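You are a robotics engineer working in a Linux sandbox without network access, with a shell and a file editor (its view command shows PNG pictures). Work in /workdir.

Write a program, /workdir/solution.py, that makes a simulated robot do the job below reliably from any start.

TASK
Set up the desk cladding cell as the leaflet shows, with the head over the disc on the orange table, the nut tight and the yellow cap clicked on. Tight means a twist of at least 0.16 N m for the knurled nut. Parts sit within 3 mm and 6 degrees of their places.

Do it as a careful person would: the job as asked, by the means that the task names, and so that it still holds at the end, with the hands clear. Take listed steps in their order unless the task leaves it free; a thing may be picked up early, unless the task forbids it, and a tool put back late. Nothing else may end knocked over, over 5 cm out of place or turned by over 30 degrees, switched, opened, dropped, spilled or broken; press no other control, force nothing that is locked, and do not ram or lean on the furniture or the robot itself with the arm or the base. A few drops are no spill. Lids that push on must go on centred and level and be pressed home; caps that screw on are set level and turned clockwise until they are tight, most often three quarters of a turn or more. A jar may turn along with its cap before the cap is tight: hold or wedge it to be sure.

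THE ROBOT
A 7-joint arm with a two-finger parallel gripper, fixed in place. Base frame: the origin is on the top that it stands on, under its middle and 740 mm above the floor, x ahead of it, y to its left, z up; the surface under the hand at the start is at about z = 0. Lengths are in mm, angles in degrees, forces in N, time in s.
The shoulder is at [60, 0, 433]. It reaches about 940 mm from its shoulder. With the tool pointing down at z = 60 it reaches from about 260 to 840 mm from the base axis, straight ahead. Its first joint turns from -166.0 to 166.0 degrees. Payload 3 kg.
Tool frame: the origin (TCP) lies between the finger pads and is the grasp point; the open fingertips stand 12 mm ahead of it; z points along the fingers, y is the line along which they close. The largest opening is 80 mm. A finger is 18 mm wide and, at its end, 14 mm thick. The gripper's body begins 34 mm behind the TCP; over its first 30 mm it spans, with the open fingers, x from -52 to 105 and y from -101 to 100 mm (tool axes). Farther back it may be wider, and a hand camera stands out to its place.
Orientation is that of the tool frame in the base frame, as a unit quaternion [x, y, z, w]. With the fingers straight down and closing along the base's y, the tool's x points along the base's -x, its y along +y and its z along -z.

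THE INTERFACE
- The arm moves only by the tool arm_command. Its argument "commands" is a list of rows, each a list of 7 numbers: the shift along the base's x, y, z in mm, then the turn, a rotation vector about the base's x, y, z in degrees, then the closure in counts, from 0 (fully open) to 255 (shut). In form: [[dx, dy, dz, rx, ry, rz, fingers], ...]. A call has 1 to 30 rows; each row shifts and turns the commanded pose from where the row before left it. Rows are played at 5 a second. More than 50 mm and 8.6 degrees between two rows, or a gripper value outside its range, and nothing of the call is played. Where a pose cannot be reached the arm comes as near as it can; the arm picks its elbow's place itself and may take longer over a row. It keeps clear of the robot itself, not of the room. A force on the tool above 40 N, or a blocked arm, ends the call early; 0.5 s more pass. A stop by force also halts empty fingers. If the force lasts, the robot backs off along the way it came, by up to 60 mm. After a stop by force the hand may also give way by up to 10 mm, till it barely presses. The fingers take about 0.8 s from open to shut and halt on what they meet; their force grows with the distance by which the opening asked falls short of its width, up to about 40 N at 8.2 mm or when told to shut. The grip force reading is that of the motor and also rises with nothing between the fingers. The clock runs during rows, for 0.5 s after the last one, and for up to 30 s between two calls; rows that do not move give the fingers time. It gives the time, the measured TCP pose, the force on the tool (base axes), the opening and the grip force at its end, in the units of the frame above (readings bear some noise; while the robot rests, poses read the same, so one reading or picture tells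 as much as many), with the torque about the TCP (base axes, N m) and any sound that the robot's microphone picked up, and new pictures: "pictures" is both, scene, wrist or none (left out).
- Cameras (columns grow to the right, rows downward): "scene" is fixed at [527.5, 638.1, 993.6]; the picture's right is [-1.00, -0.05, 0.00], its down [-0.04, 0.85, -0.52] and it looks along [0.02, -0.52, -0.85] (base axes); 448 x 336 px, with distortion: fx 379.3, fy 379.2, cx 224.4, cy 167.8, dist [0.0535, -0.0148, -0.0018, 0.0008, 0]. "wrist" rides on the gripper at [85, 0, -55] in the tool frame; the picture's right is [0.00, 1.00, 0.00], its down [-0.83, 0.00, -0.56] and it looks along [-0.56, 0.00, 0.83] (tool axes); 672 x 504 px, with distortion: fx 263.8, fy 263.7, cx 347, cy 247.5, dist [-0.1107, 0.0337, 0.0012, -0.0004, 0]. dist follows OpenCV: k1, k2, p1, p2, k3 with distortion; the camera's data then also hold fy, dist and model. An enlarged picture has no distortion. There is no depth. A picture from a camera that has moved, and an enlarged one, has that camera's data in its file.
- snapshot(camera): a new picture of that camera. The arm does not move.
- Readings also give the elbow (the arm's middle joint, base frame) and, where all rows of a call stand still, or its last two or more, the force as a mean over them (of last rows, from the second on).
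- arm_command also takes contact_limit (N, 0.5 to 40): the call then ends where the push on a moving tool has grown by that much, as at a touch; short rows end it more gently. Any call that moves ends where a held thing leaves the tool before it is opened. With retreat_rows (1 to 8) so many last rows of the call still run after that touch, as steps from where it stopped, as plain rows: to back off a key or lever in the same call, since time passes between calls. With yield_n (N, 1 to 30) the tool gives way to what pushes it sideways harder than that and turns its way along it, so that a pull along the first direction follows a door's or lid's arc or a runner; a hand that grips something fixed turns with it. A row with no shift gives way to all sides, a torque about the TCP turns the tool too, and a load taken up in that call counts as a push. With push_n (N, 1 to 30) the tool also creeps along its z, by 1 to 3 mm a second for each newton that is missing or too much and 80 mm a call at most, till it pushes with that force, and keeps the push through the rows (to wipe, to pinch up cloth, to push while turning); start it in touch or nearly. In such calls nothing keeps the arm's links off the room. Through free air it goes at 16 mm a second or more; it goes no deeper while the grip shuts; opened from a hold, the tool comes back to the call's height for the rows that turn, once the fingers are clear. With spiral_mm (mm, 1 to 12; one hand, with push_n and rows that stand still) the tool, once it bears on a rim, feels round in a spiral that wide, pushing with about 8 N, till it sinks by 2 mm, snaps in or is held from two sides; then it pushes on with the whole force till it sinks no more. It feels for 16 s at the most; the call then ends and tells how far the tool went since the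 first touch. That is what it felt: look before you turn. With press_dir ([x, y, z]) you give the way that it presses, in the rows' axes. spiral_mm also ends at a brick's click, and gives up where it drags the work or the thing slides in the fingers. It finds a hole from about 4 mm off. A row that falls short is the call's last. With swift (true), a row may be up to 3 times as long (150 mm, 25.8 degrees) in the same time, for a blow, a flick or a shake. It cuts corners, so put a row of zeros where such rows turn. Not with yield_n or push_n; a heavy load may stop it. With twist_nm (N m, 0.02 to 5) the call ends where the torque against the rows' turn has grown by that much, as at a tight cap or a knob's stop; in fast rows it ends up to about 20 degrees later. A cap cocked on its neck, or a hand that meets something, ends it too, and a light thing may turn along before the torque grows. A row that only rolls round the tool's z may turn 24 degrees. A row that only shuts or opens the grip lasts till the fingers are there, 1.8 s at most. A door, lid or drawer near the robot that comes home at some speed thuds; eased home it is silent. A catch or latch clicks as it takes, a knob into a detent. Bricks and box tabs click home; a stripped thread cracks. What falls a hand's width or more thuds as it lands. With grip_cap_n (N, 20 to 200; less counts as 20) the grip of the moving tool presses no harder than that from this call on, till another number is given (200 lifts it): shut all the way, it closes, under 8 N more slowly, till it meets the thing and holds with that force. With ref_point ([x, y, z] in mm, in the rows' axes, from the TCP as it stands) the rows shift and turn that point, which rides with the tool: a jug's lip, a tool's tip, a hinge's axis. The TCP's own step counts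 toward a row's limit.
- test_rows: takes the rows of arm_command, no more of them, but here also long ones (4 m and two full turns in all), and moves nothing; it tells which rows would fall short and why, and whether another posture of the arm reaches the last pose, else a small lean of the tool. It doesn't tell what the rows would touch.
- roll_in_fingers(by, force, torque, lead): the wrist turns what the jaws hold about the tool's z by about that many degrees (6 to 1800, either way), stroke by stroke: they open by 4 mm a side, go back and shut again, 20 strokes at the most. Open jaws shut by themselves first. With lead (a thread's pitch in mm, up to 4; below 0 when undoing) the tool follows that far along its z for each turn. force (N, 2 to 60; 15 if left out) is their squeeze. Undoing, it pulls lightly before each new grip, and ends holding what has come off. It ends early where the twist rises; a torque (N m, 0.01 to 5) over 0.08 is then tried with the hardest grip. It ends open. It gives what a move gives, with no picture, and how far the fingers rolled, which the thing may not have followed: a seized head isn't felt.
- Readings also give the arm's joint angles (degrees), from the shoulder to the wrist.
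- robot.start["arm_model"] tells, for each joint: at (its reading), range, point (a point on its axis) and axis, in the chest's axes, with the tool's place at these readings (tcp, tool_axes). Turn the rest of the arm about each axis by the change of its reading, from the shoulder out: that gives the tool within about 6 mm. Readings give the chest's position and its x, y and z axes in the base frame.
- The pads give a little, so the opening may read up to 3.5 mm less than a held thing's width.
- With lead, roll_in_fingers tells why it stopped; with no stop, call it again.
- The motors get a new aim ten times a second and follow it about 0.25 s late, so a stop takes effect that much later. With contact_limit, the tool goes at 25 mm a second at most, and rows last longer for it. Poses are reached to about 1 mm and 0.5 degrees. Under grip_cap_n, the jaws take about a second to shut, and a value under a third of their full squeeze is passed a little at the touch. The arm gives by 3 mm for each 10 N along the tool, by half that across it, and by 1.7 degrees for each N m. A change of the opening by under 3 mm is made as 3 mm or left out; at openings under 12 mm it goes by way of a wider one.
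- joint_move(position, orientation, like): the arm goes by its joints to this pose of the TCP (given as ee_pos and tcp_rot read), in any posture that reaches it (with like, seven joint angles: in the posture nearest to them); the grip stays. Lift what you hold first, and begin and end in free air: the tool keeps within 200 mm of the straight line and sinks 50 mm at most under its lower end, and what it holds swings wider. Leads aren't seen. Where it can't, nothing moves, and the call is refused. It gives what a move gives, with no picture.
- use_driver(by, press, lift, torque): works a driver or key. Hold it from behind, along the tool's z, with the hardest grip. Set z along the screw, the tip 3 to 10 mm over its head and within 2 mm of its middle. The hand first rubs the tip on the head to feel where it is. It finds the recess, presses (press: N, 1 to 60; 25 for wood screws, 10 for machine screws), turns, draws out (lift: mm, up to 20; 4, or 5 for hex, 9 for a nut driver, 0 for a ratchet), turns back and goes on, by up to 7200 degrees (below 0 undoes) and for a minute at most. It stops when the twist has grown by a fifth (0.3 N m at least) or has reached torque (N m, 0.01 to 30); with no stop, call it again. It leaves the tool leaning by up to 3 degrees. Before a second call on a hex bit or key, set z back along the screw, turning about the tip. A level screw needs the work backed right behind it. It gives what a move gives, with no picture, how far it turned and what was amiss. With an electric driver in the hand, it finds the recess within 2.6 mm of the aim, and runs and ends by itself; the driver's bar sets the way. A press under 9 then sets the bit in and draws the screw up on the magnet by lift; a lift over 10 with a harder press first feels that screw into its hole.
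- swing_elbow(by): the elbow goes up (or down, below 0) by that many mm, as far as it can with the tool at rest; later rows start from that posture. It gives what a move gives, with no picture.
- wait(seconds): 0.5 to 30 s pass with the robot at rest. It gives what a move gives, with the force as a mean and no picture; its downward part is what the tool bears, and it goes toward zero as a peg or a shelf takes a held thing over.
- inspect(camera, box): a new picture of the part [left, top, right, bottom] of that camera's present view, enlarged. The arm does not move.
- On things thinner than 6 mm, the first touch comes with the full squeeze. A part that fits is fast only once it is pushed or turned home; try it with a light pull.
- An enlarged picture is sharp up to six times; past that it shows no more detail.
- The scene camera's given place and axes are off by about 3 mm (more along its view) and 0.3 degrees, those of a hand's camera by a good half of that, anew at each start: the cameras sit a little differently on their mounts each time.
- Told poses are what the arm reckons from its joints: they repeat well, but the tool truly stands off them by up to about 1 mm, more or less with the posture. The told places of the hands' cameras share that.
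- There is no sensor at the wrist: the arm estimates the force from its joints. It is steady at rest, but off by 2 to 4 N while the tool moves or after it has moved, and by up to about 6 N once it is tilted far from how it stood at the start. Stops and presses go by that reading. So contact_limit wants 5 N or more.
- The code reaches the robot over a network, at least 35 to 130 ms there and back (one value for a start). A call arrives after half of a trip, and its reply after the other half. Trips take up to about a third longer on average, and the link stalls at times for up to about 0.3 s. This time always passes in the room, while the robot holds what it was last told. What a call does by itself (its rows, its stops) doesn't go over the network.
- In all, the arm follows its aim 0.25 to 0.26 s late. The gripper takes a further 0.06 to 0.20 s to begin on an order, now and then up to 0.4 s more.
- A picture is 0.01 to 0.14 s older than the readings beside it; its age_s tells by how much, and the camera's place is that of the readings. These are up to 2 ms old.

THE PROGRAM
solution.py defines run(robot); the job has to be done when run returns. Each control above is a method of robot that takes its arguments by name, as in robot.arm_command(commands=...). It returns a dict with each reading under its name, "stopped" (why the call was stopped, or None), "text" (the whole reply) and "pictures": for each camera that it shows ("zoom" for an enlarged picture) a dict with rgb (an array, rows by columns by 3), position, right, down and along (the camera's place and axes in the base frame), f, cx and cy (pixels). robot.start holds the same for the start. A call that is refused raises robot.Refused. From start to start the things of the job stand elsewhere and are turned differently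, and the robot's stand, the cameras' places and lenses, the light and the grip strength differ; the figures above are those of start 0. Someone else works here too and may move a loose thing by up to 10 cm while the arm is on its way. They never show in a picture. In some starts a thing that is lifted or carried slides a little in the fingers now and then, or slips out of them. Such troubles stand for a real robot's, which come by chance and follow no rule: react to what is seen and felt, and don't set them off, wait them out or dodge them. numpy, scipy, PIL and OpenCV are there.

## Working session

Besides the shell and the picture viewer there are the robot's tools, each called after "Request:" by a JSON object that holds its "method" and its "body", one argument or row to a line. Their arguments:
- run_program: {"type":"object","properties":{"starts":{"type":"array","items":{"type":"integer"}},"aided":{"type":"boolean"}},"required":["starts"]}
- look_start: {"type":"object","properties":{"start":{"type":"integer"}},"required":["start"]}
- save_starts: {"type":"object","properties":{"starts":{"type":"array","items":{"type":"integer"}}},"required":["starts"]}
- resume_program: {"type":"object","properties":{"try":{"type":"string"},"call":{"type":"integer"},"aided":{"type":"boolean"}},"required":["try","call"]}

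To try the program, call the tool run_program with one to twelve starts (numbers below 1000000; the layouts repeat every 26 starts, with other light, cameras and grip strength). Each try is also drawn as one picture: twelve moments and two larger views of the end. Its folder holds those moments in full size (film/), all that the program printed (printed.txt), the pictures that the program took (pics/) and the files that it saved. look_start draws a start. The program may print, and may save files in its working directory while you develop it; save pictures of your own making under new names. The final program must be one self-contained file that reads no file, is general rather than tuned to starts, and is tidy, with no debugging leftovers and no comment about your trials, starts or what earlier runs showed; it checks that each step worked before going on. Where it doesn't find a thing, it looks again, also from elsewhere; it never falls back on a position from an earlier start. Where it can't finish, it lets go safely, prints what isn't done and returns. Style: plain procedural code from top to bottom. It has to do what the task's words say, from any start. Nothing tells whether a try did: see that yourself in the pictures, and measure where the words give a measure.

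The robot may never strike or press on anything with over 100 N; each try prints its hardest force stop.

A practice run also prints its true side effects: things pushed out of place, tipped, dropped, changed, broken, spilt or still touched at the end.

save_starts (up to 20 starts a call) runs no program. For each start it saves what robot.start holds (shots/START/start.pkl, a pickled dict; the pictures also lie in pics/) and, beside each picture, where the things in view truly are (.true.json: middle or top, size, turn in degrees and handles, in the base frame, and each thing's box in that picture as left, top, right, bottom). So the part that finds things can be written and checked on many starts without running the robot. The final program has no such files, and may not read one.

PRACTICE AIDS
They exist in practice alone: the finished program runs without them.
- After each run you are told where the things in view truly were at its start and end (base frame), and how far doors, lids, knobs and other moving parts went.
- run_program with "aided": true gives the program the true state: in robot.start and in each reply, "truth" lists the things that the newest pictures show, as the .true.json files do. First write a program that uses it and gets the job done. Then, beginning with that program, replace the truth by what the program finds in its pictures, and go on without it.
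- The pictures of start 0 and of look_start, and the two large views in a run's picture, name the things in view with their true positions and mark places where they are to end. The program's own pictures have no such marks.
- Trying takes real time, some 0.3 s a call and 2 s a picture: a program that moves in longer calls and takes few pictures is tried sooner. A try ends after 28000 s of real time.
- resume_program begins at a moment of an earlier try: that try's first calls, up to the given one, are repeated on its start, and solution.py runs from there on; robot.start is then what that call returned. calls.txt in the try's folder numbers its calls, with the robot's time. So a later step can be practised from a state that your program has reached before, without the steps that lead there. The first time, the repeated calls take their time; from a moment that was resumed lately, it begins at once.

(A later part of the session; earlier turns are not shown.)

```bash
cd /workdir && cat src/40_pictures.py src/50_fitting.py
```

```text
# ---------------------------------------------------------------- pictures

def make_view(picture, camera=None):
    """A picture with its camera's pose T, corrected as far as that camera is known, and with what may hide things in it."""
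    T = pose(picture["position"], Rotation.from_matrix(
        np.stack([picture["right"], picture["down"], picture["along"]], 1)).as_matrix())
    rgb = np.asarray(picture["rgb"])
    view = SimpleNamespace(T=T, f=picture["f"], centre=np.array([picture["cx"], picture["cy"]]), lens=picture.get("dist"),
                           rgb=rgb, soft=cv2.GaussianBlur(rgb.astype(np.float32) + 20, (0, 0), 0.8),
                           in_front={}, mask=None, slack=0)
    view.level = np.percentile(view.soft.mean(2), 75)
    if camera == "wrist":
        view.tool, view.joints = pose(S.tool[:3, 3], T[:3, :3] @ S.mount[:3, :3].T), S.joints
        view.T = view.tool @ S.mount @ nudge(S.mount_error)
        view.in_front = {"hand": (PALM + fingers(S.opening), view.tool)}
    if camera == "scene":
        view.tool, view.T, view.slack = S.tool, S.cameras["scene"].T, 0.3
        view.in_front = {"hand": (HAND + fingers(S.opening), S.tool), **arm_solids()}
    if S.held:
        view.in_front[S.held] = SHAPES[S.held], view.tool @ S.in_hand
    dbg_view(view)  #DBG
    return view


def project(view, points):
    local = unapply(view.T, points)
    flat = local[..., :2] / np.maximum(local[..., 2:], 1e-3)
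    if view.lens is not None:
        k1, k2, p1, p2 = view.lens[:4]
        x, y = flat[..., 0], flat[..., 1]
        r2 = np.minimum(x * x + y * y, 6)
        gain = 1 + k1 * r2 + k2 * r2 * r2
        flat = np.stack([x * gain + 2 * p1 * x * y + p2 * (r2 + 2 * x * x),
                         y * gain + p1 * (r2 + 2 * y * y) + 2 * p2 * x * y], -1)
    return view.centre + view.f * flat


def in_picture(view, pixels, border=3):
    return ((pixels > border) & (pixels < np.array(view.rgb.shape[1::-1]) - 1 - border)).all(-1)


def sample(image, pixels):
    """An image's values at any array of pixel places."""
    flat = pixels.reshape(-1, 2).astype(np.float32)
    grid = np.concatenate([flat, np.zeros((-len(flat) % 2048, 2), np.float32)]).reshape(-1, 2048, 2)
    values = cv2.remap(image, grid, None, cv2.INTER_LINEAR, borderMode=cv2.BORDER_REPLICATE)
    return values.reshape(grid.size // 2, -1)[:len(flat)].reshape(pixels.shape[:-1] + (-1,))


def enlarged(camera, frame):
    return make_view(S.robot.inspect(camera=camera, box=np.round(frame).astype(int).tolist())["pictures"]["zoom"], camera)


def close_up(points, margin=0, camera="wrist"):
    """A new view, enlarged round some points."""
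    S.cameras["wrist"].T = S.tool @ S.mount
    whole = S.cameras[camera]
    size = np.array(whole.rgb.shape[1::-1])
    pixels = np.clip(project(whole, points), 0, size)
    spare = margin * whole.f / np.linalg.norm(np.mean(points, 0) - whole.T[:3, 3])
    half = size / 2 * np.clip(((np.ptp(pixels, axis=0) + 2 * spare + 8) / size).max(), 1 / 6, 0.98)
    centre = np.clip((pixels.min(0) + pixels.max(0)) / 2, half, size - half)
    return enlarged(camera, np.concatenate([centre - half, centre + half]))


def look_down(spot, height, ground, face=None):
    """Takes the hand's camera over a spot, or as near as the arm gets; or to one side, to see a face that points so."""
    tools, costs = [], []
    inward = unit((S.shoulder - spot) * [1, 1, 0])
    for back, side in product((-160, -80, 0, 80, 160, 240, 320), [0] if face is None else (-150, 0, 150)):
        shift = back * inward + side * np.cross(Z, inward)
        eye = np.array([*spot[:2], height]) + shift
        for yaw in range(0, 360, 45):
            R = swing(-Z, unit(spot - eye)) @ turn(Z, yaw) @ turn(Y, 16) @ DOWN
            tools.append(pose(eye - R @ S.mount[:3, 3], R))
            costs.append(np.linalg.norm(shift) / 60 + (0 if face is None else max(0, 140 - abs(shift @ face)) / 15))
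    joints, effort = postures(np.array(tools), ground)
    cost = costs + effort + 0.3 * np.abs(joints - S.joints).max(1)
    cost[headroom(ground.roomy, np.array(tools), carried_points()) < 25] = np.inf
    if not np.isfinite(cost.min()):
        raise Trouble("the camera can't be taken there")
    travel(tools[cost.argmin()], joints[cost.argmin()], ground)


def overview():
    """A view, enlarged twice, of what lies ahead of the fingers."""
    width, height = S.cameras["wrist"].rgb.shape[1::-1]
    return enlarged("wrist", [width / 4, height / 14, 3 * width / 4, height / 14 + height / 2])


def begin(robot):
    S.robot, S.held, S.closure, S.mount_error = robot, None, 0, np.zeros(6)
    S.things, S.seated, S.heard = {"stand": pose()}, {}, ""
    S.chance = np.random.default_rng(0)
    learn_arm(robot.start)
    note(robot.start)
    S.aim = S.tool
    S.cameras = {name: make_view(picture) for name, picture in robot.start["pictures"].items()}
    S.mount = np.linalg.inv(S.tool) @ S.cameras["wrist"].T




# ---------------------------------------------------------------- fitting solids to pictures

def outline(name, T):
    return apply(T, skin(SHAPES[name], 12))


def in_sight(view, name, points):
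    """Which points lie in the picture with no other known thing in front of them."""
    eye = view.T[:3, 3]
    pixels = project(view, points)
    keep = in_picture(view, pixels)
    if view.mask is not None and keep.any():
        keep &= sample(view.mask, pixels)[:, 0] > 0.5
    ignored = SHEETS + ROOM + [S.held] + (FIXED if name in FIXED else ["cell"])
    others = {other: (SHAPES[other], T) for other, T in S.things.items() if other not in ignored}
    for other, (shape, T) in {**others, **view.in_front}.items():
        if other != name and keep.any():
            ray, offset = unit(points - eye), apply(T, middle(shape)) - eye
            near = keep & (np.linalg.norm(np.cross(ray, offset), axis=1) < radius(shape) + 1)
            keep[near] = ~hidden(shape, unapply(T, points[near]), unapply(T, eye))
    return keep


def edges_in_view(view, name, T):
    """The edges of a thing that a view should show. Of a sheet only the outline counts."""
    shape, eye = SHAPES[name], unapply(T, view.T[:3, 3])
    points, directions = edges(shape, eye, np.clip(radius(shape) / 25, 1, 4))
    keep = in_sight(view, name, apply(T, points))
    if name in SHEETS:
        outward = points - middle(shape)
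        on_face = np.abs(outward) > skin(shape, 6).max(0) - middle(shape) - 0.01
        keep &= (on_face & (outward * (eye - points) > 0)).sum(1) < 2
    return points[keep], directions[keep]


def copies(name, views):
    """Copies of the views to fit a thing to. A sheet is also told from the bright rails behind it by hue alone."""
    return [SimpleNamespace(**{**vars(view), "soft": soft, "first": view.T}) for view in views
            for soft in ([view.soft / view.soft.sum(2, keepdims=True)] if name in SHEETS else []) + [view.soft]]


def edge_offsets(view, points, directions, reach):
    """For each edge point: the way across the edge, how far that way the picture's edge lies, and its clearness."""
    across = unit(np.cross(points - view.T[:3, 3], directions))
    pitch = max(np.median(unapply(view.T, points)[:, 2]) / view.f, reach / 25, 0.12)
    reach = max(reach, 1.5 * pitch)
    steps = pitch * np.arange(-int(reach / pitch) - 2, int(reach / pitch) + 3)
    here = project(view, points)
    sideways, along = project(view, points + across) - here, project(view, points + directions * 1.5 * pitch) - here
    profile = sum(sample(view.soft, (here + k * along)[:, None] + steps[:, None] * sideways[:, None]) for k in (-1, 0, 1))
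    slope = np.linalg.norm(profile[:, 2:] - profile[:, :-2], axis=2) / profile.mean((1, 2))[:, None]
    before, peak, after, steps = slope[:, :-2], slope[:, 1:-1], slope[:, 2:], steps[2:-2]
    score = (peak >= before) * (peak > after) * (peak > 0.045) * np.minimum(peak, 0.4) * np.exp(-3 * (steps / reach) ** 2)
    best = np.arange(len(points)), score.argmax(1)
    between = 0.5 * (before - after)[best] / (before - 2 * peak + after - 1e-6)[best]
    offset = steps[best[1]] + pitch * np.clip(between, -0.5, 0.5)
    return across, offset, (score[best] > 0) * np.minimum(peak[best] / 0.12, 1) / (1 + (2.5 * offset / reach) ** 2) ** 2


def levers(points, across, centre):
    """How the edges move across themselves with a shift and with a turn, in degrees, about a centre."""
    return np.concatenate([across, np.radians(np.cross(points - centre, across))], 1)


def fit(name, guess, views, doubt, reach=4, axes=np.eye(3), slack=0.15, mount_doubt=0.001):
    """The pose T that best explains the views, with the share and the surplus length of edges that they confirm.

    doubt tells how far the guess may be off in shifts along, and turns about, the given axes. Each view's
    camera may be off by the slack, and all of them alike by mount_doubt; that error is given too.
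    """
    views, frame = copies(name, views), np.kron(np.eye(2), axes)
    camera_doubt = np.kron([max(slack, view.slack) for view in views] + [mount_doubt], [1, 1, 1, 0.1, 0.1, 0.1])
    prior = block_diag(np.diag(camera_doubt ** -2.0), frame @ np.diag(np.asarray(doubt, float) ** -2) @ frame.T)
    centre, steps, T = apply(guess, middle(SHAPES[name])), np.zeros((len(views) + 2, 6)), guess
    for k, reach in enumerate(np.geomspace(reach, 0.7, 9 if reach < 7 else 15)):
        if k % 3 == 0:
            outlines = [edges_in_view(view, name, T) for view in views]
        normal, pull, shown = prior.copy(), -prior @ steps.ravel(), []
        for i, (view, (points, directions)) in enumerate(zip(views, outlines)):
            if len(points) > 20:
                world = apply(T, points)
                across, offset, weight = edge_offsets(view, world, directions @ T[:3, :3].T, reach)
                shown.append(np.sqrt(weight))
                J = np.zeros((len(points), len(steps), 6))
                J[:, i] = J[:, -2] = -levers(unapply(view.T, world), across @ view.T[:3, :3], 0)
                J[:, -1] = levers(world, across, centre + steps[-1, :3])
                J, weight = J.reshape(len(points), -1), 2 * weight / max(reach, 1)
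                normal, pull = normal + J.T @ (J * weight[:, None]), pull + J.T @ (weight * offset)
        steps += np.linalg.solve(normal, pull).reshape(-1, 6)
        T = about(centre, steps[-1]) @ guess
        for view, step in zip(views, steps):
            view.T = view.first @ nudge(step + steps[-2])
    newest = shown[-1].mean() if shown else 0
    shown = np.concatenate(shown + [np.zeros(5)])
    return SimpleNamespace(T=T, share=shown.mean(), newest=newest, surplus=(shown - 0.45).sum(), mount_error=steps[-2])


def scan(name, T, views, frame, spans, count=3):
    """The poses near T whose edges match the views best. Spans list shifts along, and turns about, a frame's axes."""
    steps = np.array(list(product(*map(np.atleast_1d, spans))), float)
    turns, score = turn(steps[:, 3:], 1).astype(np.float32), np.zeros(len(steps))
    for view in copies(name, views):
        points, directions = edges_in_view(view, name, T)
        some = slice(None, None, 1 + len(points) // 200)
        points, directions = apply(T, points[some]), directions[some] @ T[:3, :3].T
        across = 0.9 * unit(np.cross(points - view.T[:3, 3], directions))
        view.T = np.linalg.inv(frame) @ view.T
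        for first in range(0, len(steps) * (len(points) > 20), 2000):
            batch = slice(first, first + 2000)
            a, b = (sample(view.soft, project(view, unapply(frame, points + side) @ turns[batch].transpose(0, 2, 1)
                                              + steps[batch, None, :3])) for side in (across, -across))
            score[batch] += np.minimum(np.linalg.norm(a - b, axis=2) / (a + b).sum(2), 0.06).mean(1)
    found, leverage = [], np.repeat([1, np.radians(radius(SHAPES[name]))], 3)
    for _ in range(count):
        best = steps[score.argmax()]
        found.append(frame @ nudge(best) @ np.linalg.inv(frame) @ T)
        score[np.linalg.norm((steps - best) * leverage, axis=1) < 3] = -1
    return found


def tint(values):
    """Redness and blueness of logarithmic colours."""
    return values[..., 0] - values[..., 1], values[..., 2] - values[..., 1]


def colour_fits(name, T, views):
    """Whether the views show the part's colour where it would stand."""
    shape, colours = SHAPES[name], []
    surface = skin(shape, 4)[np.abs(distance(shape, skin(shape, 4))) < 0.2]
    for view in views:
        points = apply(T, surface[~hidden(shape, surface, unapply(T, view.T[:3, 3]))])
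        points = points[in_sight(view, name, points)]
        if len(points):
            colours.append(np.log(sample(view.soft, project(view, points)) / view.level))
    if not colours:
        return False
    colour = np.median(np.concatenate(colours), 0)
    log("      colour", name, np.array([*tint(colour), colour.mean()])) if DBG.colour else 0  #DBG
    return all(low <= value <= high for value, (low, high) in zip([*tint(colour), colour.mean()], COLOURS[name]))


def register(views, name, doubt):
    """Corrects the pose of views from the scene's camera by a thing whose own pose is known."""
    place, span, results = S.things[name], np.arange(-3 * doubt, 3.1 * doubt, 0.75), []
    for seen in scan(name, place, views, views[0].T, [span, span, 0, 0, 0, 0]):
        T = place @ np.linalg.inv(seen) @ views[0].T
        shifted = [SimpleNamespace(**{**vars(view), "T": T, "slack": 0}) for view in views]
        result = fit(name, place, shifted, [0.01] * 6, 2, slack=0.01, mount_doubt=doubt)
        results.append((result.share, T @ nudge(result.mount_error)))
    share, T = max(results, key=lambda result: result[0])
    log("register", name, share, unapply(T, S.things[name][:3, 3]) - unapply(views[0].T, S.things[name][:3, 3]), [round(float(r[0]), 2) for r in results])  #DBG
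    if share > 0.4:
        for view in views:
            view.T = T


# ---------------------------------------------------------------- searching

def resting(name, rotation, spot=(0, 0)):
    """The pose of a part that lies on the desk, turned so, with its middle over a spot."""
    centre = rotation @ middle(SHAPES[name])
    return pose([spot[0] - centre[0], spot[1] - centre[1], -(skin(SHAPES[name], 2) @ rotation[2]).min()], rotation)


def upended(name, T):
    return T @ about(middle(SHAPES[name]), [0, 0, 0, 0, 180, 0])


def uncovered(view, without):
    """The view, with a mask of the pixels in which no known thing stands."""
    mask = np.pad(np.ones(np.subtract(view.rgb.shape[:2], 8), np.float32), 4)
    solids = {name: (SHAPES[name], T) for name, T in S.things.items() if name not in without}
    for shape, T in {**solids, **view.in_front}.values():
        for piece in shape:
            points = apply(T, skin((piece[:-1] + (False,),), 12))
            points = points[unapply(view.T, points)[:, 2] > 0.3 * np.linalg.norm(points - view.T[:3, 3], axis=1)]
            if len(points):
                cv2.fillConvexPoly(mask, cv2.convexHull(project(view, points).astype(np.int32)), 0)
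    return SimpleNamespace(**{**vars(view), "mask": cv2.erode(mask, np.ones((7, 7)))})


def level_grid(spot, spread, height):
    span = np.arange(-spread, spread, 2.0)
    return np.stack(np.broadcast_arrays(spot[0] + span, spot[1] + span[:, None], height), -1)


def peaks(scores, least, apart):
    """The indices of the local maxima of a grid of scores, the highest first."""
    tops = np.argwhere((scores > least) & (scores == cv2.dilate(scores, np.ones((apart, apart)))))
    return sorted(map(tuple, tops), key=lambda top: -scores[top])


def edge_map(views, places):
    """The edges that the views show on a level grid of places, as complex numbers."""
    total, weights = 0, 1e-6
    for view in views:
        pixels, rays = project(view, places), unit(view.T[:3, 3] - places)
        blur = 0.7 * view.f / (view.T[2, 3] - places[0, 0, 2])
        flat = np.log(sample(cv2.GaussianBlur(view.soft, (0, 0), blur), pixels))
        field = ((cv2.Scharr(flat, -1, 0, 1) - 1j * cv2.Scharr(flat, -1, 1, 0)) ** 2).sum(2) / 32 ** 2
        weight = sample(view.mask, pixels)[..., 0] * (rays @ view.T[:3, 2] < 0) * rays[..., 2] ** 10
        total, weights = total + weight * field / (np.abs(field) + 0.06 ** 2), weights + weight
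    return gaussian_filter(total / weights, 0.6).astype(np.complex64)


def likely_poses(name, stance, views, spot, spread):
    """Scores and poses round a spot at which the upper edges of a thing in this stance match the views, the best first."""
    points, directions = edges(SHAPES[name], unapply(stance, Z * 1e5), 1.5)
    points, directions = apply(stance, points), directions @ stance[:3, :3].T
    level = np.abs(directions[:, 2]) < 0.75
    height = np.percentile(points[level, 2], 55, method="nearest")
    keep = level & (np.abs(points[:, 2] - height) < 14)
    points, directions = points[keep] @ [1, 1j, 0], directions[keep] @ [1, 1j, 0]
    places = level_grid(spot, spread, height)
    spectrum = fft2(edge_map(views, places))
    standing = name in ROUND and abs(stance[2, 2]) > 0.99
    yaws = np.linspace(0, 360, 1 if standing else 24 + int(np.abs(points).max()), endpoint=False)
    scores = []
    for spin in np.exp(1j * np.radians(yaws)):
        pattern, at = np.zeros(spectrum.shape, np.complex64), np.round(points * spin / 2)
        np.add.at(pattern, (at.imag.astype(int), at.real.astype(int)), (directions * spin) ** 2 / len(points))
        scores.append(ifft2(spectrum * fft2(pattern).conj()).real)
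    best, which = np.max(scores, 0), np.argmax(scores, 0)
    return [(best[top] * len(points) ** 0.3, pose(places[top] * [1, 1, 0], turn(Z, yaws[which[top]])) @ stance)
            for top in peaks(best, 0.2, 7)[:30]]


def novelties(views, earlier, spot, spread):
    """Places at which the views show edges that earlier views from the same poses did not, the plainest first."""
    places, gain = level_grid(spot, spread, 20), 0
    for view, old in zip(views, earlier):
        view = uncovered(view, FIXED)
        now, then = (edge_map([SimpleNamespace(**{**vars(one), "mask": view.mask})], places) for one in (view, old))
        gain = np.maximum(gain, gaussian_filter(np.maximum(np.minimum(np.abs(now - then), np.abs(now)) - 0.25, 0), 6))
    DBG.gain = gain  #DBG
    log("novelties", [(places[top][:2].round(), round(float(gain[top]), 3)) for top in peaks(gain, 0.01, 25)[:6]])  #DBG
    return [places[top] for top in peaks(gain, 0.12, 25)]


def clashes(name, T):
    """Whether a part in this pose would lie well within the desk or another thing."""
    points = apply(T, skin(SHAPES[name], 8))
    return points[:, 2].min() < -4 or any((distance(SHAPES[other], unapply(place, points)) < -3).mean() > 0.2
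                                          for other, place in S.things.items() if other not in (name, S.held))


def settle(name, guess, views, masked):
    """The best fit near a rough guess. It has to hold both with and without the edges of other things."""
    lean, centre = 0.3 if abs(guess[2, 2]) > 0.99 else 5, apply(guess, middle(SHAPES[name]))

    def refined(T):
        return fit(name, T, masked, [8, 8, lean if len(views) > 1 else 0.3, lean, lean, 8], 5, slack=0.7)

    best = refined(guess)
    if best.share > 0.15 and lean > 1:
        spans = np.arange(-14, 15, 2), np.arange(-14, 15, 2), 0, 0, 0, np.arange(-12, 13, 6)
        others = [T for yaw in (0, 90, 180, 270)
                  for T in scan(name, about(centre, [0, 0, 0, 0, 0, yaw]) @ guess, masked, pose(centre), spans, 1 if yaw else 3)]
        best = max(best, *map(refined, others + [best.T]), key=lambda result: result.surplus)
    if best.share > 0.35:
        best = min(best, fit(name, best.T, views, [0.1] * 6, 2, slack=0.7), key=lambda result: result.share)
    log("   cand", name, apply(best.T, middle(SHAPES[name])), "tilt", round(angle(best.T[:3, 2], Z)), round(best.share, 2), round(best.surplus))  #DBG
    return best


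def search(name, views, spot, spread):
    """Fits of a part that rests on the desk anywhere round a spot, the best first."""
    found = []
    for rest in RESTS[name] + LEANING.get(name, []):
        masked = [uncovered(view, (name, "holder" if rest == UPRIGHT else "")) for view in views]
        guesses = (T for _, T in likely_poses(name, resting(name, turn(rest, 1)), masked, spot, spread)
                   if colour_fits(name, T, views) and not clashes(name, T))
        results = [settle(name, T, views, masked) for T in islice(guesses, 3)]
        found += [result for result in results if result.share > 0.36 and colour_fits(name, result.T, views)]
        found.sort(key=lambda result: -result.surplus)
        if found and is_plain(found[0]):
            break
    return found


def tilts(name):
    """Rotations that bring each side of a part to the top, about 20 degrees apart."""
    for polar in range(0, 91 if name in REVERSIBLE + list(MARKS) else 181, 15 if name in ROUND else 18):
        count = 1 if name in ROUND else max(1, 4 * round(4 * np.sin(np.radians(polar))))
        for azimuth in np.arange(count) * 360 / count:
            yield turn(Y, polar) @ turn(Z, azimuth)


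def search_askew(name, views, spot):
    """Fits of a part that lies near a spot at any tilt and on anything. The first view is from above."""
    shape, ground, above = SHAPES[name], height_map(), [uncovered(views[0], [*FIXED, *S.seated])]
    levels = np.arange(spot[2], max(spot[2], ground.roomy[map_index(spot)]) + 20, 30)
    stands = [pose(Z * level - rotation @ middle(shape), rotation) for rotation in tilts(name) for level in levels]
    guesses = [guess for stand in stands for guess in likely_poses(name, stand, above, spot, 40 + round(radius(shape)))[:6]]
    guesses = (T for _, T in sorted(guesses, key=lambda guess: -guess[0])
               if np.linalg.norm((apply(T, middle(shape)) - spot)[:2]) < 30 + radius(shape) / 2 and colour_fits(name, T, views[:1]))
    for guess in islice(guesses, 20):
        centre, near = apply(guess, middle(shape)), (-1.5, 0, 1.5)
        along_ray = pose(centre, swing(Z, views[0].T[:3, 3] - centre))
        (T,) = scan(name, guess, views, along_ray, [near, near, np.arange(-24, 25, 3), (-8, 0, 8), (-8, 0, 8), 0], 1)
        for reach in 5, 3:
            result = fit(name, T, views, [6, 6, 6, 12, 12, 12], reach, slack=0.4)
            T = result.T
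        result.T = upended(name, T) if name in REVERSIBLE and T[2, 2] < 0 else T
        log("   cand", name, apply(T, middle(shape)), "tilt", round(angle(guess[:3, 2], Z)), round(angle(T[:3, 2], Z)), round(result.share, 2), round(result.surplus), headroom(ground.wide, T[None], skin(shape, 4))[0])  #DBG
        if headroom(ground.wide, T[None], skin(shape, 4))[0] < 4 and any(colour_fits(name, T, [view]) for view in views):
            yield result


def is_plain(result):
    return result.T[2, 2] > 0.99 and result.share > 0.52 and result.surplus > 20


def find_leaflet(views):
    """Tries poses behind the holder for the one whose outline parts warm paper from what is round it."""
    shifts = np.stack(np.meshgrid(np.arange(130, 330, 6), np.arange(200, 480, 8), 0), -1).reshape(-1, 1, 3)
    foot, side = np.linspace(-200, 200, 20), np.linspace(10, 200, 8)
    best, guess = -np.inf, None
    for yaw in np.arange(-21, 22, 1.5):
        lean, score = pose(rotation=turn(Z, yaw) @ turn(Y, 27)), 0
        rims = np.array([[(0, y, inset) for y in foot] + [(0, s * (210 - inset), z) for z in side for s in (-1, 1)]
                         for inset in (4, -5)])
        points = apply(S.things["cell"], apply(lean, rims)[:, None] + shifts)
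        for view in views:
            pixels = project(view, points)
            inner, outer = np.log(sample(view.soft, pixels)) @ [1, 0, -0.6]
            score = score + (np.clip(inner - outer, -0.1, 0.1) * in_picture(view, pixels).all(0)).sum(1)
        if score.max() > best:
            best, guess = score.max(), S.things["cell"] @ pose(shifts[score.argmax(), 0]) @ lean
    return fit("leaflet", guess, views, [5, 5, 0.1, 0.1, 0.1, 1], slack=0.7).T


def orange_spot(view):
    """Where the largest orange patch of a view lies if it is the cell's table, or None."""
    redness, blueness = tint(np.log(view.soft))
    count, _, stats, centres = cv2.connectedComponentsWithStats(((redness > 0.4) & (blueness < -0.1)).astype(np.uint8))
    if count < 2:
        return None
    largest = 1 + stats[1:, cv2.CC_STAT_AREA].argmax()
    ray = view.T[:3, :3] @ [*((centres[largest] - view.centre) / view.f), 1]
    depth = (44 - view.T[2, 3]) / min(ray[2], -0.1)
    return view.T[:3, 3] + ray * depth if stats[largest, cv2.CC_STAT_AREA] * (depth / view.f) ** 2 > 2500 else None


def find_cell(view):
    spot = orange_spot(view)
    guesses = [] if spot is None else likely_poses("cell", pose(), [uncovered(view, FIXED)], spot, 200)
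    results = [fit("cell", T, [view], [9, 9, 0.3, 0.3, 0.3, 5], 6, slack=2) for _, T in guesses[:3]]
    log("cell", spot, [(round(r.share, 2), round(r.surplus)) for r in results])  #DBG
    return max((r for r in results if r.share > 0.5), key=lambda r: r.surplus, default=None)
```

```bash
cd /workdir && cat src/60_planning.py src/70_handling.py
```

```text
# ---------------------------------------------------------------- choosing grasps

@lru_cache(None)
def grasps(name):
    """The tool poses in a part's frame that hold it, each with the jaws' width and a cost."""
    found, points = [], skin(SHAPES[name], 4)
    for x, y, z, spin, width, cost in GRIPS[name]:
        for lean in range(-170, 181, 10):
            tool = pose([x, y, z], turn(Z, spin) @ turn(Y, lean) @ DOWN) @ pose(-PAD * Z)
            if distance(HAND, unapply(tool, points)).min() > 4:
                found.append((tool, width, cost))
    return [np.array(column) for column in zip(*found)]


def variants(name, T):
    """The poses of a part that look the same as this one."""
    spins = np.array([0] if name == "arm" else range(0, 360, 15) if name in ROUND else [0, 180])
    if name in ROUND and abs(T[2, 2]) < 0.98:
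        spins = np.degrees(np.arctan2(T[2, 1], T[2, 0])) + np.array([0, 180])
    poses = [T @ pose(rotation=turn(Z, spin)) for spin in spins]
    return np.array(poses + [upended(name, other) for other in poses if name in REVERSIBLE and T[2, 2] < 0.3])


def alike(name, T, near):
    """The variant of a part's pose that is turned most like another pose."""
    if name in ROUND:
        return pose(T[:3, 3], swing(near[:3, 2], T[:3, 2]) @ near[:3, :3])
    return min(variants(name, T), key=lambda other: np.linalg.norm(rotation_between(other, near)))


def seat_pose(seat):
    return S.things[seat.host] @ seat.at if seat.host else seat.at


def stances(name, seat, putting):
    """The poses that a part may have in the fingers at a seat, and which of them are tipped.

    A sheet may be taken, and a little less racked, askew. A part may be put on the desk by an edge, to tip onto its face.
    """
    stands, tipped = variants(name, seat_pose(seat)), []
    if name in SHEETS and seat.host != "plate":
        pivot, tilts = (Z * 0, (0, -4, 4)) if seat.host else (Z * (SHAPES[name][0][4] - 9), range(-25, 26, 5))
        stands = np.concatenate([stands @ about(pivot, [0, 0, 0, tilt, 0, 0]) for tilt in tilts])
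    elif putting and not seat.host:
        for T, axis in product(stands, (X, -X, Y, -Y)):
            on_edge, farther = (T @ about(middle(SHAPES[name]), [0, 0, 0, *tilt * axis]) for tilt in (25, 45))
            lowest = outline(name, on_edge)[:, 2].min()
            if outline(name, farther)[:, 2].min() < lowest:
                tipped.append(lifted(on_edge, -lowest))
    return np.array([*stands, *tipped]), np.arange(len(stands) + len(tipped)) >= len(stands)


def options_at(name, seat, ground, choice=None, putting=True):
    """For each grasp, the best way to stand at a seat with it: its cost, the part's pose, a drop, and joint angles."""
    holds, widths, hold_costs = choice or grasps(name)
    stands, tipped = stances(name, seat, putting)
    tools = stands[:, None] @ holds
    cost, drop, joints = np.full(tools.shape[:2], np.inf), np.zeros(tools.shape[:2]), np.zeros(tools.shape[:2] + (7,))
    askew = np.abs(tools[..., 2, 1])
    usable = (tools[..., 2, 2] < (-0.995 if seat is SEATS["nut"] else -0.42)) & ((askew < 0.15) | (name in SHEETS))
    usable &= (hold_costs < ROUGH) | (seat.host is None)
    for width in set(widths):
        chosen = usable & (widths == width)
        jaws = np.concatenate([skin(fingers(width + room), 3) for room in (1, JAW_ROOM)])
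        tight, wide = (np.minimum(headroom(heights, tools[chosen], jaws), headroom(heights, tools[chosen], skin(HAND, 7)) - 3)
                       for heights in (ground.tight, ground.wide))
        drop[chosen] = np.maximum(0, 1.4 - tight)
        cost[chosen] = np.where(drop[chosen] > seat.drop, np.inf, drop[chosen] / 10 + 1.2 * (wide < tight - 3) * (wide < 1))
    lean = np.arccos(np.clip(-tools[..., 2, 2], -1, 1))
    cost += lean + 2 * lean ** 2 + 12 * askew * (name in SHEETS) + ROUGH * tipped[:, None]
    chosen = np.isfinite(cost)
    if chosen.any():
        joints[chosen], effort = postures(tools[chosen], ground, seat.depth + 50 if seat.host else 70)
        cost[chosen] += effort
    best = cost.argmin(0), np.arange(len(holds))
    return SimpleNamespace(seat=seat, cost=cost[best], to_leave=cost[~tipped].min(0), stand=stands[best[0]], drop=drop[best],
                           joints=joints[best])


def free_spot(ground):
    """A place on the desk with room round it, at an easy distance from the robot."""
    spots = apply(S.things["cell"], np.stack(np.meshgrid(range(-240, 121, 10), range(130, 561, 10), 0), -1).reshape(-1, 3))
    room = 2 * cv2.distanceTransform((ground.bare < 1).astype(np.uint8), cv2.DIST_L2, 5)[map_index(spots)]
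    reach = np.linalg.norm(spots[:, :2] - S.shoulder[:2], axis=1)
    return spots[np.argmax(np.minimum(room, 125) - 0.35 * np.maximum(np.abs(reach - 520) - 50, 0))]


def stopovers(name, ground):
    """Seats at which a part can be put down, to be taken anew."""
    if name in SHEETS:
        return [seat for seat in IN_RACK if ground.tight[map_index(seat_pose(seat)[:3, 3])] < 40]
    spot = free_spot(ground)
    rests = [ON_CONE, TIP_UP] if name == "nozzle" else [rest for rest in RESTS[name] if rest != ON_HEAD]
    turns = [turn(Z, yaw) @ turn(rest, 1) for rest in rests
             for yaw in range(0, 1 if name in ROUND and rest == UPRIGHT else 360, 45)]
    return [IN_TUBE] * (name == "nozzle") + [Seat(None, resting(name, rotation, spot), 0, 0) for rotation in turns]


def overhung(name, without):
    """Whether another loose part lies on this one."""
    above = height_map([other for other in S.things if other not in LOOSE or other in (name, *without, *S.seated)])
    points = apply(S.things[name], skin(SHAPES[name], 3))
    return (above.bare[map_index(points)] > points[:, 2].max() + 2).any()


def plan(name, seat, doubts=0, without=()):
    """The first move of the cheapest way to bring a part to a seat, or None. Doubts are extra costs of its grasps."""
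    ground, here = height_map((name, *without)), S.things[name]
    holds, widths, hold_costs = choice = [column.copy() for column in grasps(name)]
    if S.held:
        holds[S.grasp] = np.linalg.inv(S.in_hand)
    elif name not in S.seated and overhung(name, without):
        return None
    source = Seat(None, here, S.seated[name].depth if name in S.seated else 20, 0)
    stops = [options_at(name, place, ground, choice, place is seat) for place in (source, seat)]
    stops[0].to_leave = np.where(np.arange(len(holds)) == S.grasp, 0, np.inf) if S.held else stops[0].cost + doubts
    stops[1].cost += doubts
    if (stops[0].to_leave + stops[1].cost + hold_costs).min() > REGRASP:
        stops += [options_at(name, place, ground, choice) for place in stopovers(name, ground)]
    moves = np.array([[first.to_leave + last.cost for last in stops] for first in stops]) + hold_costs + REGRASP
    rest_of_way = np.where(np.arange(len(stops)) == 1, 0, np.inf)
    for _ in stops:
        rest_of_way[2:] = (moves.min(2) + rest_of_way).min(1)[2:]
    total = moves[0] + rest_of_way[:, None]
    if not np.isfinite(total.min()):
        return None
    to, k = np.unravel_index(total.argmin(), total.shape)
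    ends = [SimpleNamespace(seat=stop.seat, stance=np.linalg.inv(seat_pose(stop.seat)) @ stop.stand[k], drop=stop.drop[k],
                            joints=stop.joints[k]) for stop in (stops[0], stops[to])]
    log("plan", name, "to", ends[1].seat.host, "final" if to == 1 else "stopover", "cost", total.min() - REGRASP, stops[0].to_leave[k], stops[to].cost[k], "grip", apply(holds[k], PAD * Z), "leans", [round(angle(-Z, (seat_pose(e.seat) @ e.stance @ holds[k])[:3, 2])) for e in ends], "askew", [round(90 - angle(-Z, (seat_pose(e.seat) @ e.stance @ holds[k])[:3, 1])) for e in ends], "drop", ends[1].drop)  #DBG
    return SimpleNamespace(name=name, grasp=k, hold=holds[k], width=widths[k], source=ends[0], target=ends[1])


def corridors(points, ground):
    """The headings and lengths by which a part can slide over the desk, each with the room that it gains."""
    low, tall = (2 * cv2.distanceTransform((ground.bare < height).astype(np.uint8), cv2.DIST_L2, 5) for height in (1, 45))
    room, lengths = np.minimum(low, 30) + np.minimum(tall, 130) / 2, np.arange(0, 101, 5)
    for heading in range(0, 360, 5):
        moved = points + lengths[:, None, None] * (turn(Z, heading) @ X)
        rubbing = (moved[..., 2] + 3 < ground.bare[map_index(moved)]).sum(1)
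        merit = room[map_index(moved)].mean(1) - np.abs(np.linalg.norm(moved[:, 0, :2] - S.shoulder[:2], axis=1) - 520) / 15
        for k in 8, 14, 20:
            if rubbing[:k + 1].max() <= rubbing[0] + 2 and merit[k] > merit[0] + 3:
                yield heading, lengths[k], merit[k] - merit[0]


def strokes_to_try(points, ground):
    """Ways to push a part, the simplest first: the heading, the length, four turns of the tool, its opening and its height."""
    plain = product(corridors(points, ground), range(0, 360, 90), [0], range(-25, 26, 5), (-0.1, 0.1), (0, 78), [3.5])
    strokes = np.array([(*way, *rest) for way, *rest in plain]).reshape(-1, 9)
    varied = strokes + S.chance.normal(size=strokes.shape) * [0, 0, 0, 0, 7, 10, 12, 0, 0]
    varied[:, 8] += S.chance.random(len(varied)) ** 2 * 0.4 * np.ptp(points[:, 2])
    strokes = np.concatenate([strokes, varied])
    costs = np.abs(strokes[:, 4:]) @ [1 / 3, 1 / 5, 1 / 3, 1 / 40, 1] - strokes[:, 2]
    return np.delete(strokes[costs.argsort()], 2, 1)


def plan_push(name):
    """A stroke of the fingers that pushes a part into the open: its two ends, joint angles and an opening; or None."""
    ground, crowded, hand = height_map([name]), height_map(), skin(HAND, 9)
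    points, centre = apply(S.things[name], skin(SHAPES[name], 5)), apply(S.things[name], middle(SHAPES[name]))
    foot, top = max(points[:, 2].min(), 0), points[:, 2].max()
    for margin, stroke in product(("tight", "bare"), strokes_to_try(points, ground)):
        heading, length, spin, skew, lean, askew, opening, tip = stroke
        way, R = turn(Z, heading) @ X, turn(Z, heading + spin + skew) @ turn(Y, lean) @ turn(X, askew) @ DOWN
        jaws = skin(fingers(opening), 4)
        finger = jaws[(jaws[:, 1] * R[2, 1] <= 0) | (opening == 0)] @ R.T
        low = finger[finger[:, 2] - finger[:, 2].min() < top - foot - tip]
        front = low[low @ way > (low @ way).max() - 3].mean(0)
        rear = centre + way * (((points - centre) @ way).min() - 3)
        tools = np.tile(pose([*(rear - front)[:2], foot + tip - finger[:, 2].min()], R), (25, 1, 1))
        tools[:, :3, 3] += np.linspace(-4, length + 2, 25)[:, None] * way
        checks = (crowded, tools[:1], hand), (crowded, tools[:1], jaws), (ground, tools, jaws), (ground, tools, hand)
        if all(headroom(getattr(heights, margin), *what).min() > 2 for heights, *what in checks):
            joints, effort = postures(tools[[0, -1]], ground, 70)
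            if effort.max() < 6 and np.abs(joints[0] - joints[1]).max() < 1:
                log("push", name, tools[0, :3, 3], tools[-1, :3, 3], margin, stroke, effort)  #DBG
                return tools[0], tools[-1], joints[0], opening


def hemmed_in_later(name):
    """Whether the parts that go on before this one would leave no way to take it."""
    if name not in S.things or np.linalg.norm(unapply(S.things["cell"], S.things[name][:3, 3])[:2]) > 240:
        return False
    now = dict(S.things)
    for other in LOOSE[:LOOSE.index(name)]:
        S.things[other] = seat_pose(SEATS[other])
    ground = height_map([other for other in LOOSE[LOOSE.index(name):]])
    S.things = now
    return np.isinf(options_at(name, Seat(None, now[name], 20, 0), ground, putting=False).cost).all()


# ---------------------------------------------------------------- measuring close up

def mismatch(name, T, other):
    """How far apart a part's middle is in two poses, and by how much it is turned."""
    centre = middle(SHAPES[name])
    return np.linalg.norm(apply(T, centre) - apply(other, centre)), np.linalg.norm(rotation_between(alike(name, T, other), other))


def sits_on(name, seat):
    """Whether a part is in a seat. It can't be too deep, so that much of the measure is left out."""
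    place = seat_pose(seat)
    shift, tilt = mismatch(name, lifted(S.things[name], np.clip((place - S.things[name])[2, 3], 0, 3)), place)
    log("seated", name, shift, tilt, dbg_true(name, S.things[name]))  #DBG
    return shift < 2.5 and tilt < 2.5 if name in SHEETS else shift < 3 and tilt < 5


def update(name, T):
    """Notes a thing's pose. What is fixed to it or sits on it goes along."""
    change, group = T @ np.linalg.inv(S.things[name]), list(FIXED) if name in FIXED else [name]
    for other, seat in S.seated.items():
        group += [other] * (seat.host in group)
    for other in group:
        S.things[other] = change @ S.things[other]


def levelled(T, centre):
    """The pose set upright by a turn about a point."""
    return pose(centre, swing(T[:3, 2], Z)) @ pose(-centre) @ T


def forget(name):
    S.things.pop(name, None)
    S.seated.pop(name, None)


def measure_host(seat, views):
    """Refines the pose of the thing that a seat is on."""
    guess, lean = S.things[seat.host], 1
    if seat.host in FIXED:
        guess, lean = lifted(guess, -guess[2, 3]), 0.3
    result = fit(seat.host, guess, views, [4, 4, 0.7, lean, lean, 2], 4)
    log("host", seat.host, "share", result.share, "moved", (result.T @ seat.at)[:3, 3] - seat_pose(seat)[:3, 3], rotation_between(S.things[seat.host], result.T))  #DBG
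    if result.share > 0.3:
        update(seat.host, levelled(result.T, apply(result.T @ seat.at, Z * seat.depth)))


def measure_held(views):
    """Refines how the held part sits in the fingers, where it may have slid and turned."""
    name, before, tool = S.held, S.in_hand, views[0].tool

    def refined(guess):
        return fit(name, guess, views, [2, 0.3, 1.5, 0.3, 2, 0.3], 3, tool[:3, :3], 0.05)

    results = [refined(tool @ before)]
    if name in SHEETS or min(results[0].share, results[0].newest) < 0.55:
        leans = np.arange(-20, 21) * min(60 / radius(SHAPES[name]), 1.5)
        spans = np.arange(-7.5, 8, 1.5), 0, np.arange(-7.5, 13, 1.5), 0, leans, 0
        results += map(refined, scan(name, tool @ before, views, tool @ pose(PAD * Z), spans))
    result = max(results, key=lambda other: other.share + 0.08 * (other is results[0]))
    S.in_hand = np.linalg.inv(tool) @ result.T
    log("held", name, "share", result.share, len(results), "moved", apply(S.in_hand, middle(SHAPES[name])) - apply(before, middle(SHAPES[name])), rotation_between(before, S.in_hand), "first", results[0].share, results[0].newest, dbg_true(name, result.T))  #DBG
    views[0].in_front[name] = SHAPES[name], result.T
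    if max(mismatch(name, S.in_hand, before)) > 4:
        raise Trouble(f"the {name} has slid in the fingers")


def right_way_round(name, view):
    """Upends the noted pose of a part if the end that the view shows is not the one that it was taken for."""
    mark, T = f"mark of {name}", S.things[name]
    for marked, plain in ((T, upended(name, T)), (upended(name, T), T)) if name in MARKS else ():
        centre = apply(marked, middle(SHAPES[mark]))
        facing = angle(centre - apply(marked, middle(SHAPES[name])), view.T[:3, 3] - centre) < 65
        if facing and len(edges_in_view(view, mark, marked)[0]) > 35:
            share = fit(mark, marked, [view], [0.3] * 6, 1.5).share
            log("mark", name, share, marked is T)  #DBG
            S.things[name] = marked if share > 0.25 else plain


def measure_part(name, views):
    """Adds a close view of a part and refines its pose; a part that is not there is forgotten."""
    before = S.things[name]
    views.append(close_up(outline(name, before), 12))
    doubt = [0.15, 3, 0.1, 1.5, 0.03, 1] if name in SHEETS else [5, 5, 1.5, 1.5, 1.5, 3]
    result = fit(name, before, views, doubt, 5, before[:3, :3] if name in SHEETS else np.eye(3))
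    if result.newest < 0.45 and name not in SHEETS:
        results = [fit(name, lifted(before, rise), views[-1:], [10, 10, 5, 3, 3, 8], 12) for rise in (0, 6, -6)]
        result = max(result, *results, key=lambda other: other.newest)
    log("part", name, "share", result.share, result.newest, "moved", apply(result.T, middle(SHAPES[name])) - apply(before, middle(SHAPES[name])), rotation_between(before, result.T))  #DBG
    if result.newest < (0.2 if name in SHEETS else 0.35):
        forget(name)
        raise Trouble(f"the {name} is not where it was")
    S.things[name] = result.T
    right_way_round(name, views[-1])


# ---------------------------------------------------------------- taking and putting

def come_over(tool, joints):
    travel(tool, inverse(tool[None], joints[None])[0][0], height_map())


def feel_down(tool, force):
    """Goes slowly to a pose till something pushes back."""
    return play(steps_between(S.aim, tool, 1.5), contact_limit=force)


def take(move):
    name, planned = move.name, S.things[move.name]

    def tool(height):
        return lifted(S.things[name] @ move.source.stance @ move.hold, height)

    askew = 25 * abs(tool(0)[2, 1])
    set_jaws(move.width + JAW_ROOM + askew)
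    come_over(tool(70), move.source.joints)
    views = []
    for height in 30, 0:
        measure_part(name, views)
        if max(mismatch(name, S.things[name], planned)) > 5:
            raise Trouble(f"the {name} lies a little differently")
        play(steps_between(S.aim, tool(height), 25), contact_limit=9)
        if max(off_by(tool(height))) > 2.5:
            raise Trouble(f"something is in the way of the fingers at the {name}")
    set_jaws(0)
    log("grip", name, move.width, S.opening, S.force)  #DBG
    if not -4.5 < S.opening - move.width < 2 + askew or S.opening < 1.5:
        set_jaws(move.width + JAW_ROOM + askew)
        forget(name)
        raise Trouble(f"the fingers did not get hold of the {name}")
    miss = np.linalg.inv(S.tool) @ tool(0)
    S.in_hand = nudge(np.append(miss[:3, 3], rotation_between(pose(), miss)) * [1, 0, 1, 0, 1, 0]) @ np.linalg.inv(move.hold)
    S.held, S.held_width, S.grasp = name, min(S.opening, move.width), move.grasp
    S.seated.pop(name, None)
    line(lifted(S.aim, move.source.seat.depth + 20), stride=12)


def let_go():
    S.things[S.held], S.held = S.tool @ S.in_hand, None
    set_jaws(S.held_width + JAW_ROOM + 1)
    play(steps_between(S.aim, lifted(S.aim, 60), 15))
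    S.aim = S.tool


def line_up(end):
    """Measures the held part and its seat from two heights, and steers the part down to just over the seat's mouth."""
    def stand(height):
        return lifted(seat_pose(end.seat) @ end.stance, end.seat.depth + height)

    come_over(stand(50) @ np.linalg.inv(S.in_hand), end.joints)
    views, trim = [], np.zeros(3)
    for height in 12, 8:
        both = np.concatenate([outline(S.held, S.tool @ S.in_hand), outline(S.held, stand(0))])
        views.append(close_up(both, 22))
        from_afar = close_up(both, 12, "scene")
        if end.seat.host:
            measure_host(end.seat, views)
            register([from_afar], end.seat.host, 1.5)
        measure_held([views[-1], from_afar])
        line(stand(height) @ np.linalg.inv(S.in_hand), stride=12, contact_limit=9)
    for before, height in (8, 5), (5, 2.5):
        trim += (stand(before) - S.tool @ S.in_hand)[:3, 3] * [0.8, 0.8, 0]
        line(pose(trim) @ stand(height) @ np.linalg.inv(S.in_hand))
    log("   steer", (stand(2.5) - S.tool @ S.in_hand)[:3, 3], trim)  #DBG
    return trim + (stand(2.5) - S.tool @ S.in_hand)[:3, 3] * [0.8, 0.8, 0]


def corner_first(end, trim):
    """Dips one lower corner of a sheet into its slot, slides it to the slot's end, and lets the other corner in."""
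    ground, points, ways = height_map(), np.concatenate([skin(HAND, 7), skin(fingers(S.opening), 3)]), []
    for tilt, side in product((5, 3.5, 2), (1, -1)):
        stages = (-4, 2.5 + 1.5 * tilt, tilt), (-4, 0, tilt), (3.5, 0, tilt), (3.5, max(-6, end.drop - end.seat.depth), 0)
        stands = np.array([pose([side * along, 0, end.seat.depth + rise], turn(Y, side * lean)) for along, rise, lean in stages])
        tools = pose(trim) @ seat_pose(end.seat) @ stands @ end.stance @ np.linalg.inv(S.in_hand)
        if inverse(tools, np.tile(S.joints, (len(tools), 1)))[1].all():
            ways.append((min(headroom(ground.tight, tools, points).min(), 3) + tilt / 3
                         + np.clip(headroom(ground.wide, tools, points).min(), 0, 8) / 20, tools))
    log("   corner", [round(float(way[0]), 1) for way in ways])  #DBG
    if ways:
        tools = max(ways, key=lambda way: way[0])[1]
        line(tools[0], stride=8)
        for first, last in zip(tools, tools[1:]):
            feel_down(last @ np.linalg.inv(first) @ S.aim, 8)


def lower(end):
    """Lowers the held part into its seat, and feels for the hole if it catches on the rim."""
    trim, sheet = line_up(end), S.held in SHEETS
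    goal = lifted(seat_pose(end.seat) @ end.stance, end.drop + LAST_BIT.get(S.held, 0) * (end.seat is SEATS[S.held]))
    if end.drop:
        goal = lifted(goal, np.clip(4 - headroom(height_map().tight, goal[None] @ np.linalg.inv(S.in_hand), skin(HAND, 7))[0], 0, 2.5))

    def caught():
        log("short", (S.tool @ S.in_hand - goal)[:3, 3], S.force)  #DBG
        allowed = 0.56 * (end.seat.depth - end.drop) if sheet else max(min(0.55 * end.seat.depth, 4.5), end.drop)
        return end.seat.host and (S.tool @ S.in_hand - goal)[2, 3] > allowed

    if sheet:
        corner_first(end, trim)
    bottom = pose(trim - Z * (2 if end.drop == 0 else 0)) @ goal @ np.linalg.inv(S.in_hand)
    feel_down(bottom, 7)
    if caught():
        if sheet:
            feel_down(bottom, 10)
        else:
            play([np.zeros(6)] * 5, push_n=10, spiral_mm=3, press_dir=[0, 0, -1])
    check_arrival(S.tool, {"stopped": None})
    if caught():
        raise Trouble(f"the {S.held} does not go in")


def ease_off():
    """Takes back the part of the last move that only pressed."""
    give = (S.tool - S.aim)[:3, 3]
    play(steps_between(S.aim, pose([*give[:2] * (S.held in SHEETS), max(give[2], 0)]) @ S.aim, 5))


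def roll(degrees, torque):
    reply = note(S.robot.roll_in_fingers(by=degrees, force=30, torque=torque, lead=1.25))
    S.aim, S.closure = S.tool, closure_for(S.opening)
    return reply["stopped"]


def tighten_nut():
    """Turns the nut down till the twist is past what makes it tight, and then a little harder if the grip allows."""
    for _ in range(6):
        stop = roll(1800, 0.21)
        if stop:
            break
    tight = "torque asked for" in str(stop)
    if tight:
        roll(90, 0.3)
    return tight


def click_cap():
    """Presses harder step by step, as the arm gives about 3 mm for 10 N, till the cap is heard to snap on."""
    for _ in range(8):
        if "snap" in S.heard or (S.tool - S.aim)[2, 3] > 9 or play([[0, 0, -1, 0, 0, 0]] * 2)["stopped"]:
            break
    return "snap" in S.heard


def look_at_seat(name, seat):
    """Looks from a little way off whether a part is in a seat or on its rim, and tells how well the best pose fits."""
    place, sheet = seat_pose(seat), name in SHEETS
    look_down(place[:3, 3], max(place[2, 3] + 250, 380), height_map(), place[:3, 1] if sheet else None)
    views = [close_up(outline(name, place), 25, camera) for camera in ("wrist", "scene")]
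    if sheet:
        measure_host(seat, views[:1])
    register(views[1:], seat.host, 1.5)
    place, heights = seat_pose(seat), np.arange(0, seat.depth + 3, 2)
    if sheet:
        spans = np.arange(-14, 15, 2), 0, heights, np.arange(-6, 6.1, 1), np.arange(-6, 6.1, 1), 0
    else:
        spans = np.arange(-6, 7, 1.5), np.arange(-6, 7, 1.5), heights, 0, 0, 0
    results = [fit(name, guess, views, [3, 3, 2, 1.5, 1.5, 1.5], 3) for guess in [place] + scan(name, place, views, place, spans)]
    best = max(results, key=lambda result: result.share + 0.02 * (result is results[0]))
    log("at seat", name, seat.host, [round(float(r.share), 2) for r in results], apply(np.linalg.inv(seat_pose(seat)) @ best.T, middle(SHAPES[name])) - middle(SHAPES[name]), rotation_between(pose(), np.linalg.inv(seat_pose(seat)) @ best.T))  #DBG
    if best.share > 0.45 and (sheet or colour_fits(name, best.T, views[:1])):
        S.things[name] = best.T
        right_way_round(name, views[0])
    else:
        forget(name)


def put(end):
    name, seat, fasten = S.held, end.seat, {"nut": tighten_nut, "cap": click_cap}.get(S.held)
    S.heard = ""
    lower(end)
    if fasten and seat.host:
        if not fasten():
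            raise Trouble(f"the {name} does not get fast")
        S.seated[name] = seat
    ease_off()
    if name in TOWARD_POST and seat.host:
        play([[*S.things["cell"][:3, :2] @ TOWARD_POST[name], 0, 0, 0]])
    let_go()
    S.things[name] = alike(name, seat_pose(seat), S.things[name])
    if name in SHEETS:
        look_at_seat(name, seat)
    elif name not in S.seated:
        measure_part(name, [])
    if seat.host:
        if name not in S.things or not sits_on(name, seat):
            if name in LOOSE:
                forget(name)
            raise Trouble(f"the {name} does not sit right")
        S.seated[name] = seat


def push(name):
    stroke = plan_push(name)
    if not stroke:
        forget(name)
        raise Trouble(f"there is no way to take the {name}")
    start, end, joints, opening = stroke
    set_jaws(opening)
    come_over(lifted(start, 70), joints)
    before = S.things[name]
    measure_part(name, [])
    shift = pose((S.things[name] - before)[:3, 3] * [1, 1, 0])
    line(shift @ start, contact_limit=9)
    forget(name)
    line(shift @ end, contact_limit=12)
    line(pose(8 * unit((start - end)[:3, 3])) @ S.aim, lifted(S.aim, 70))
```

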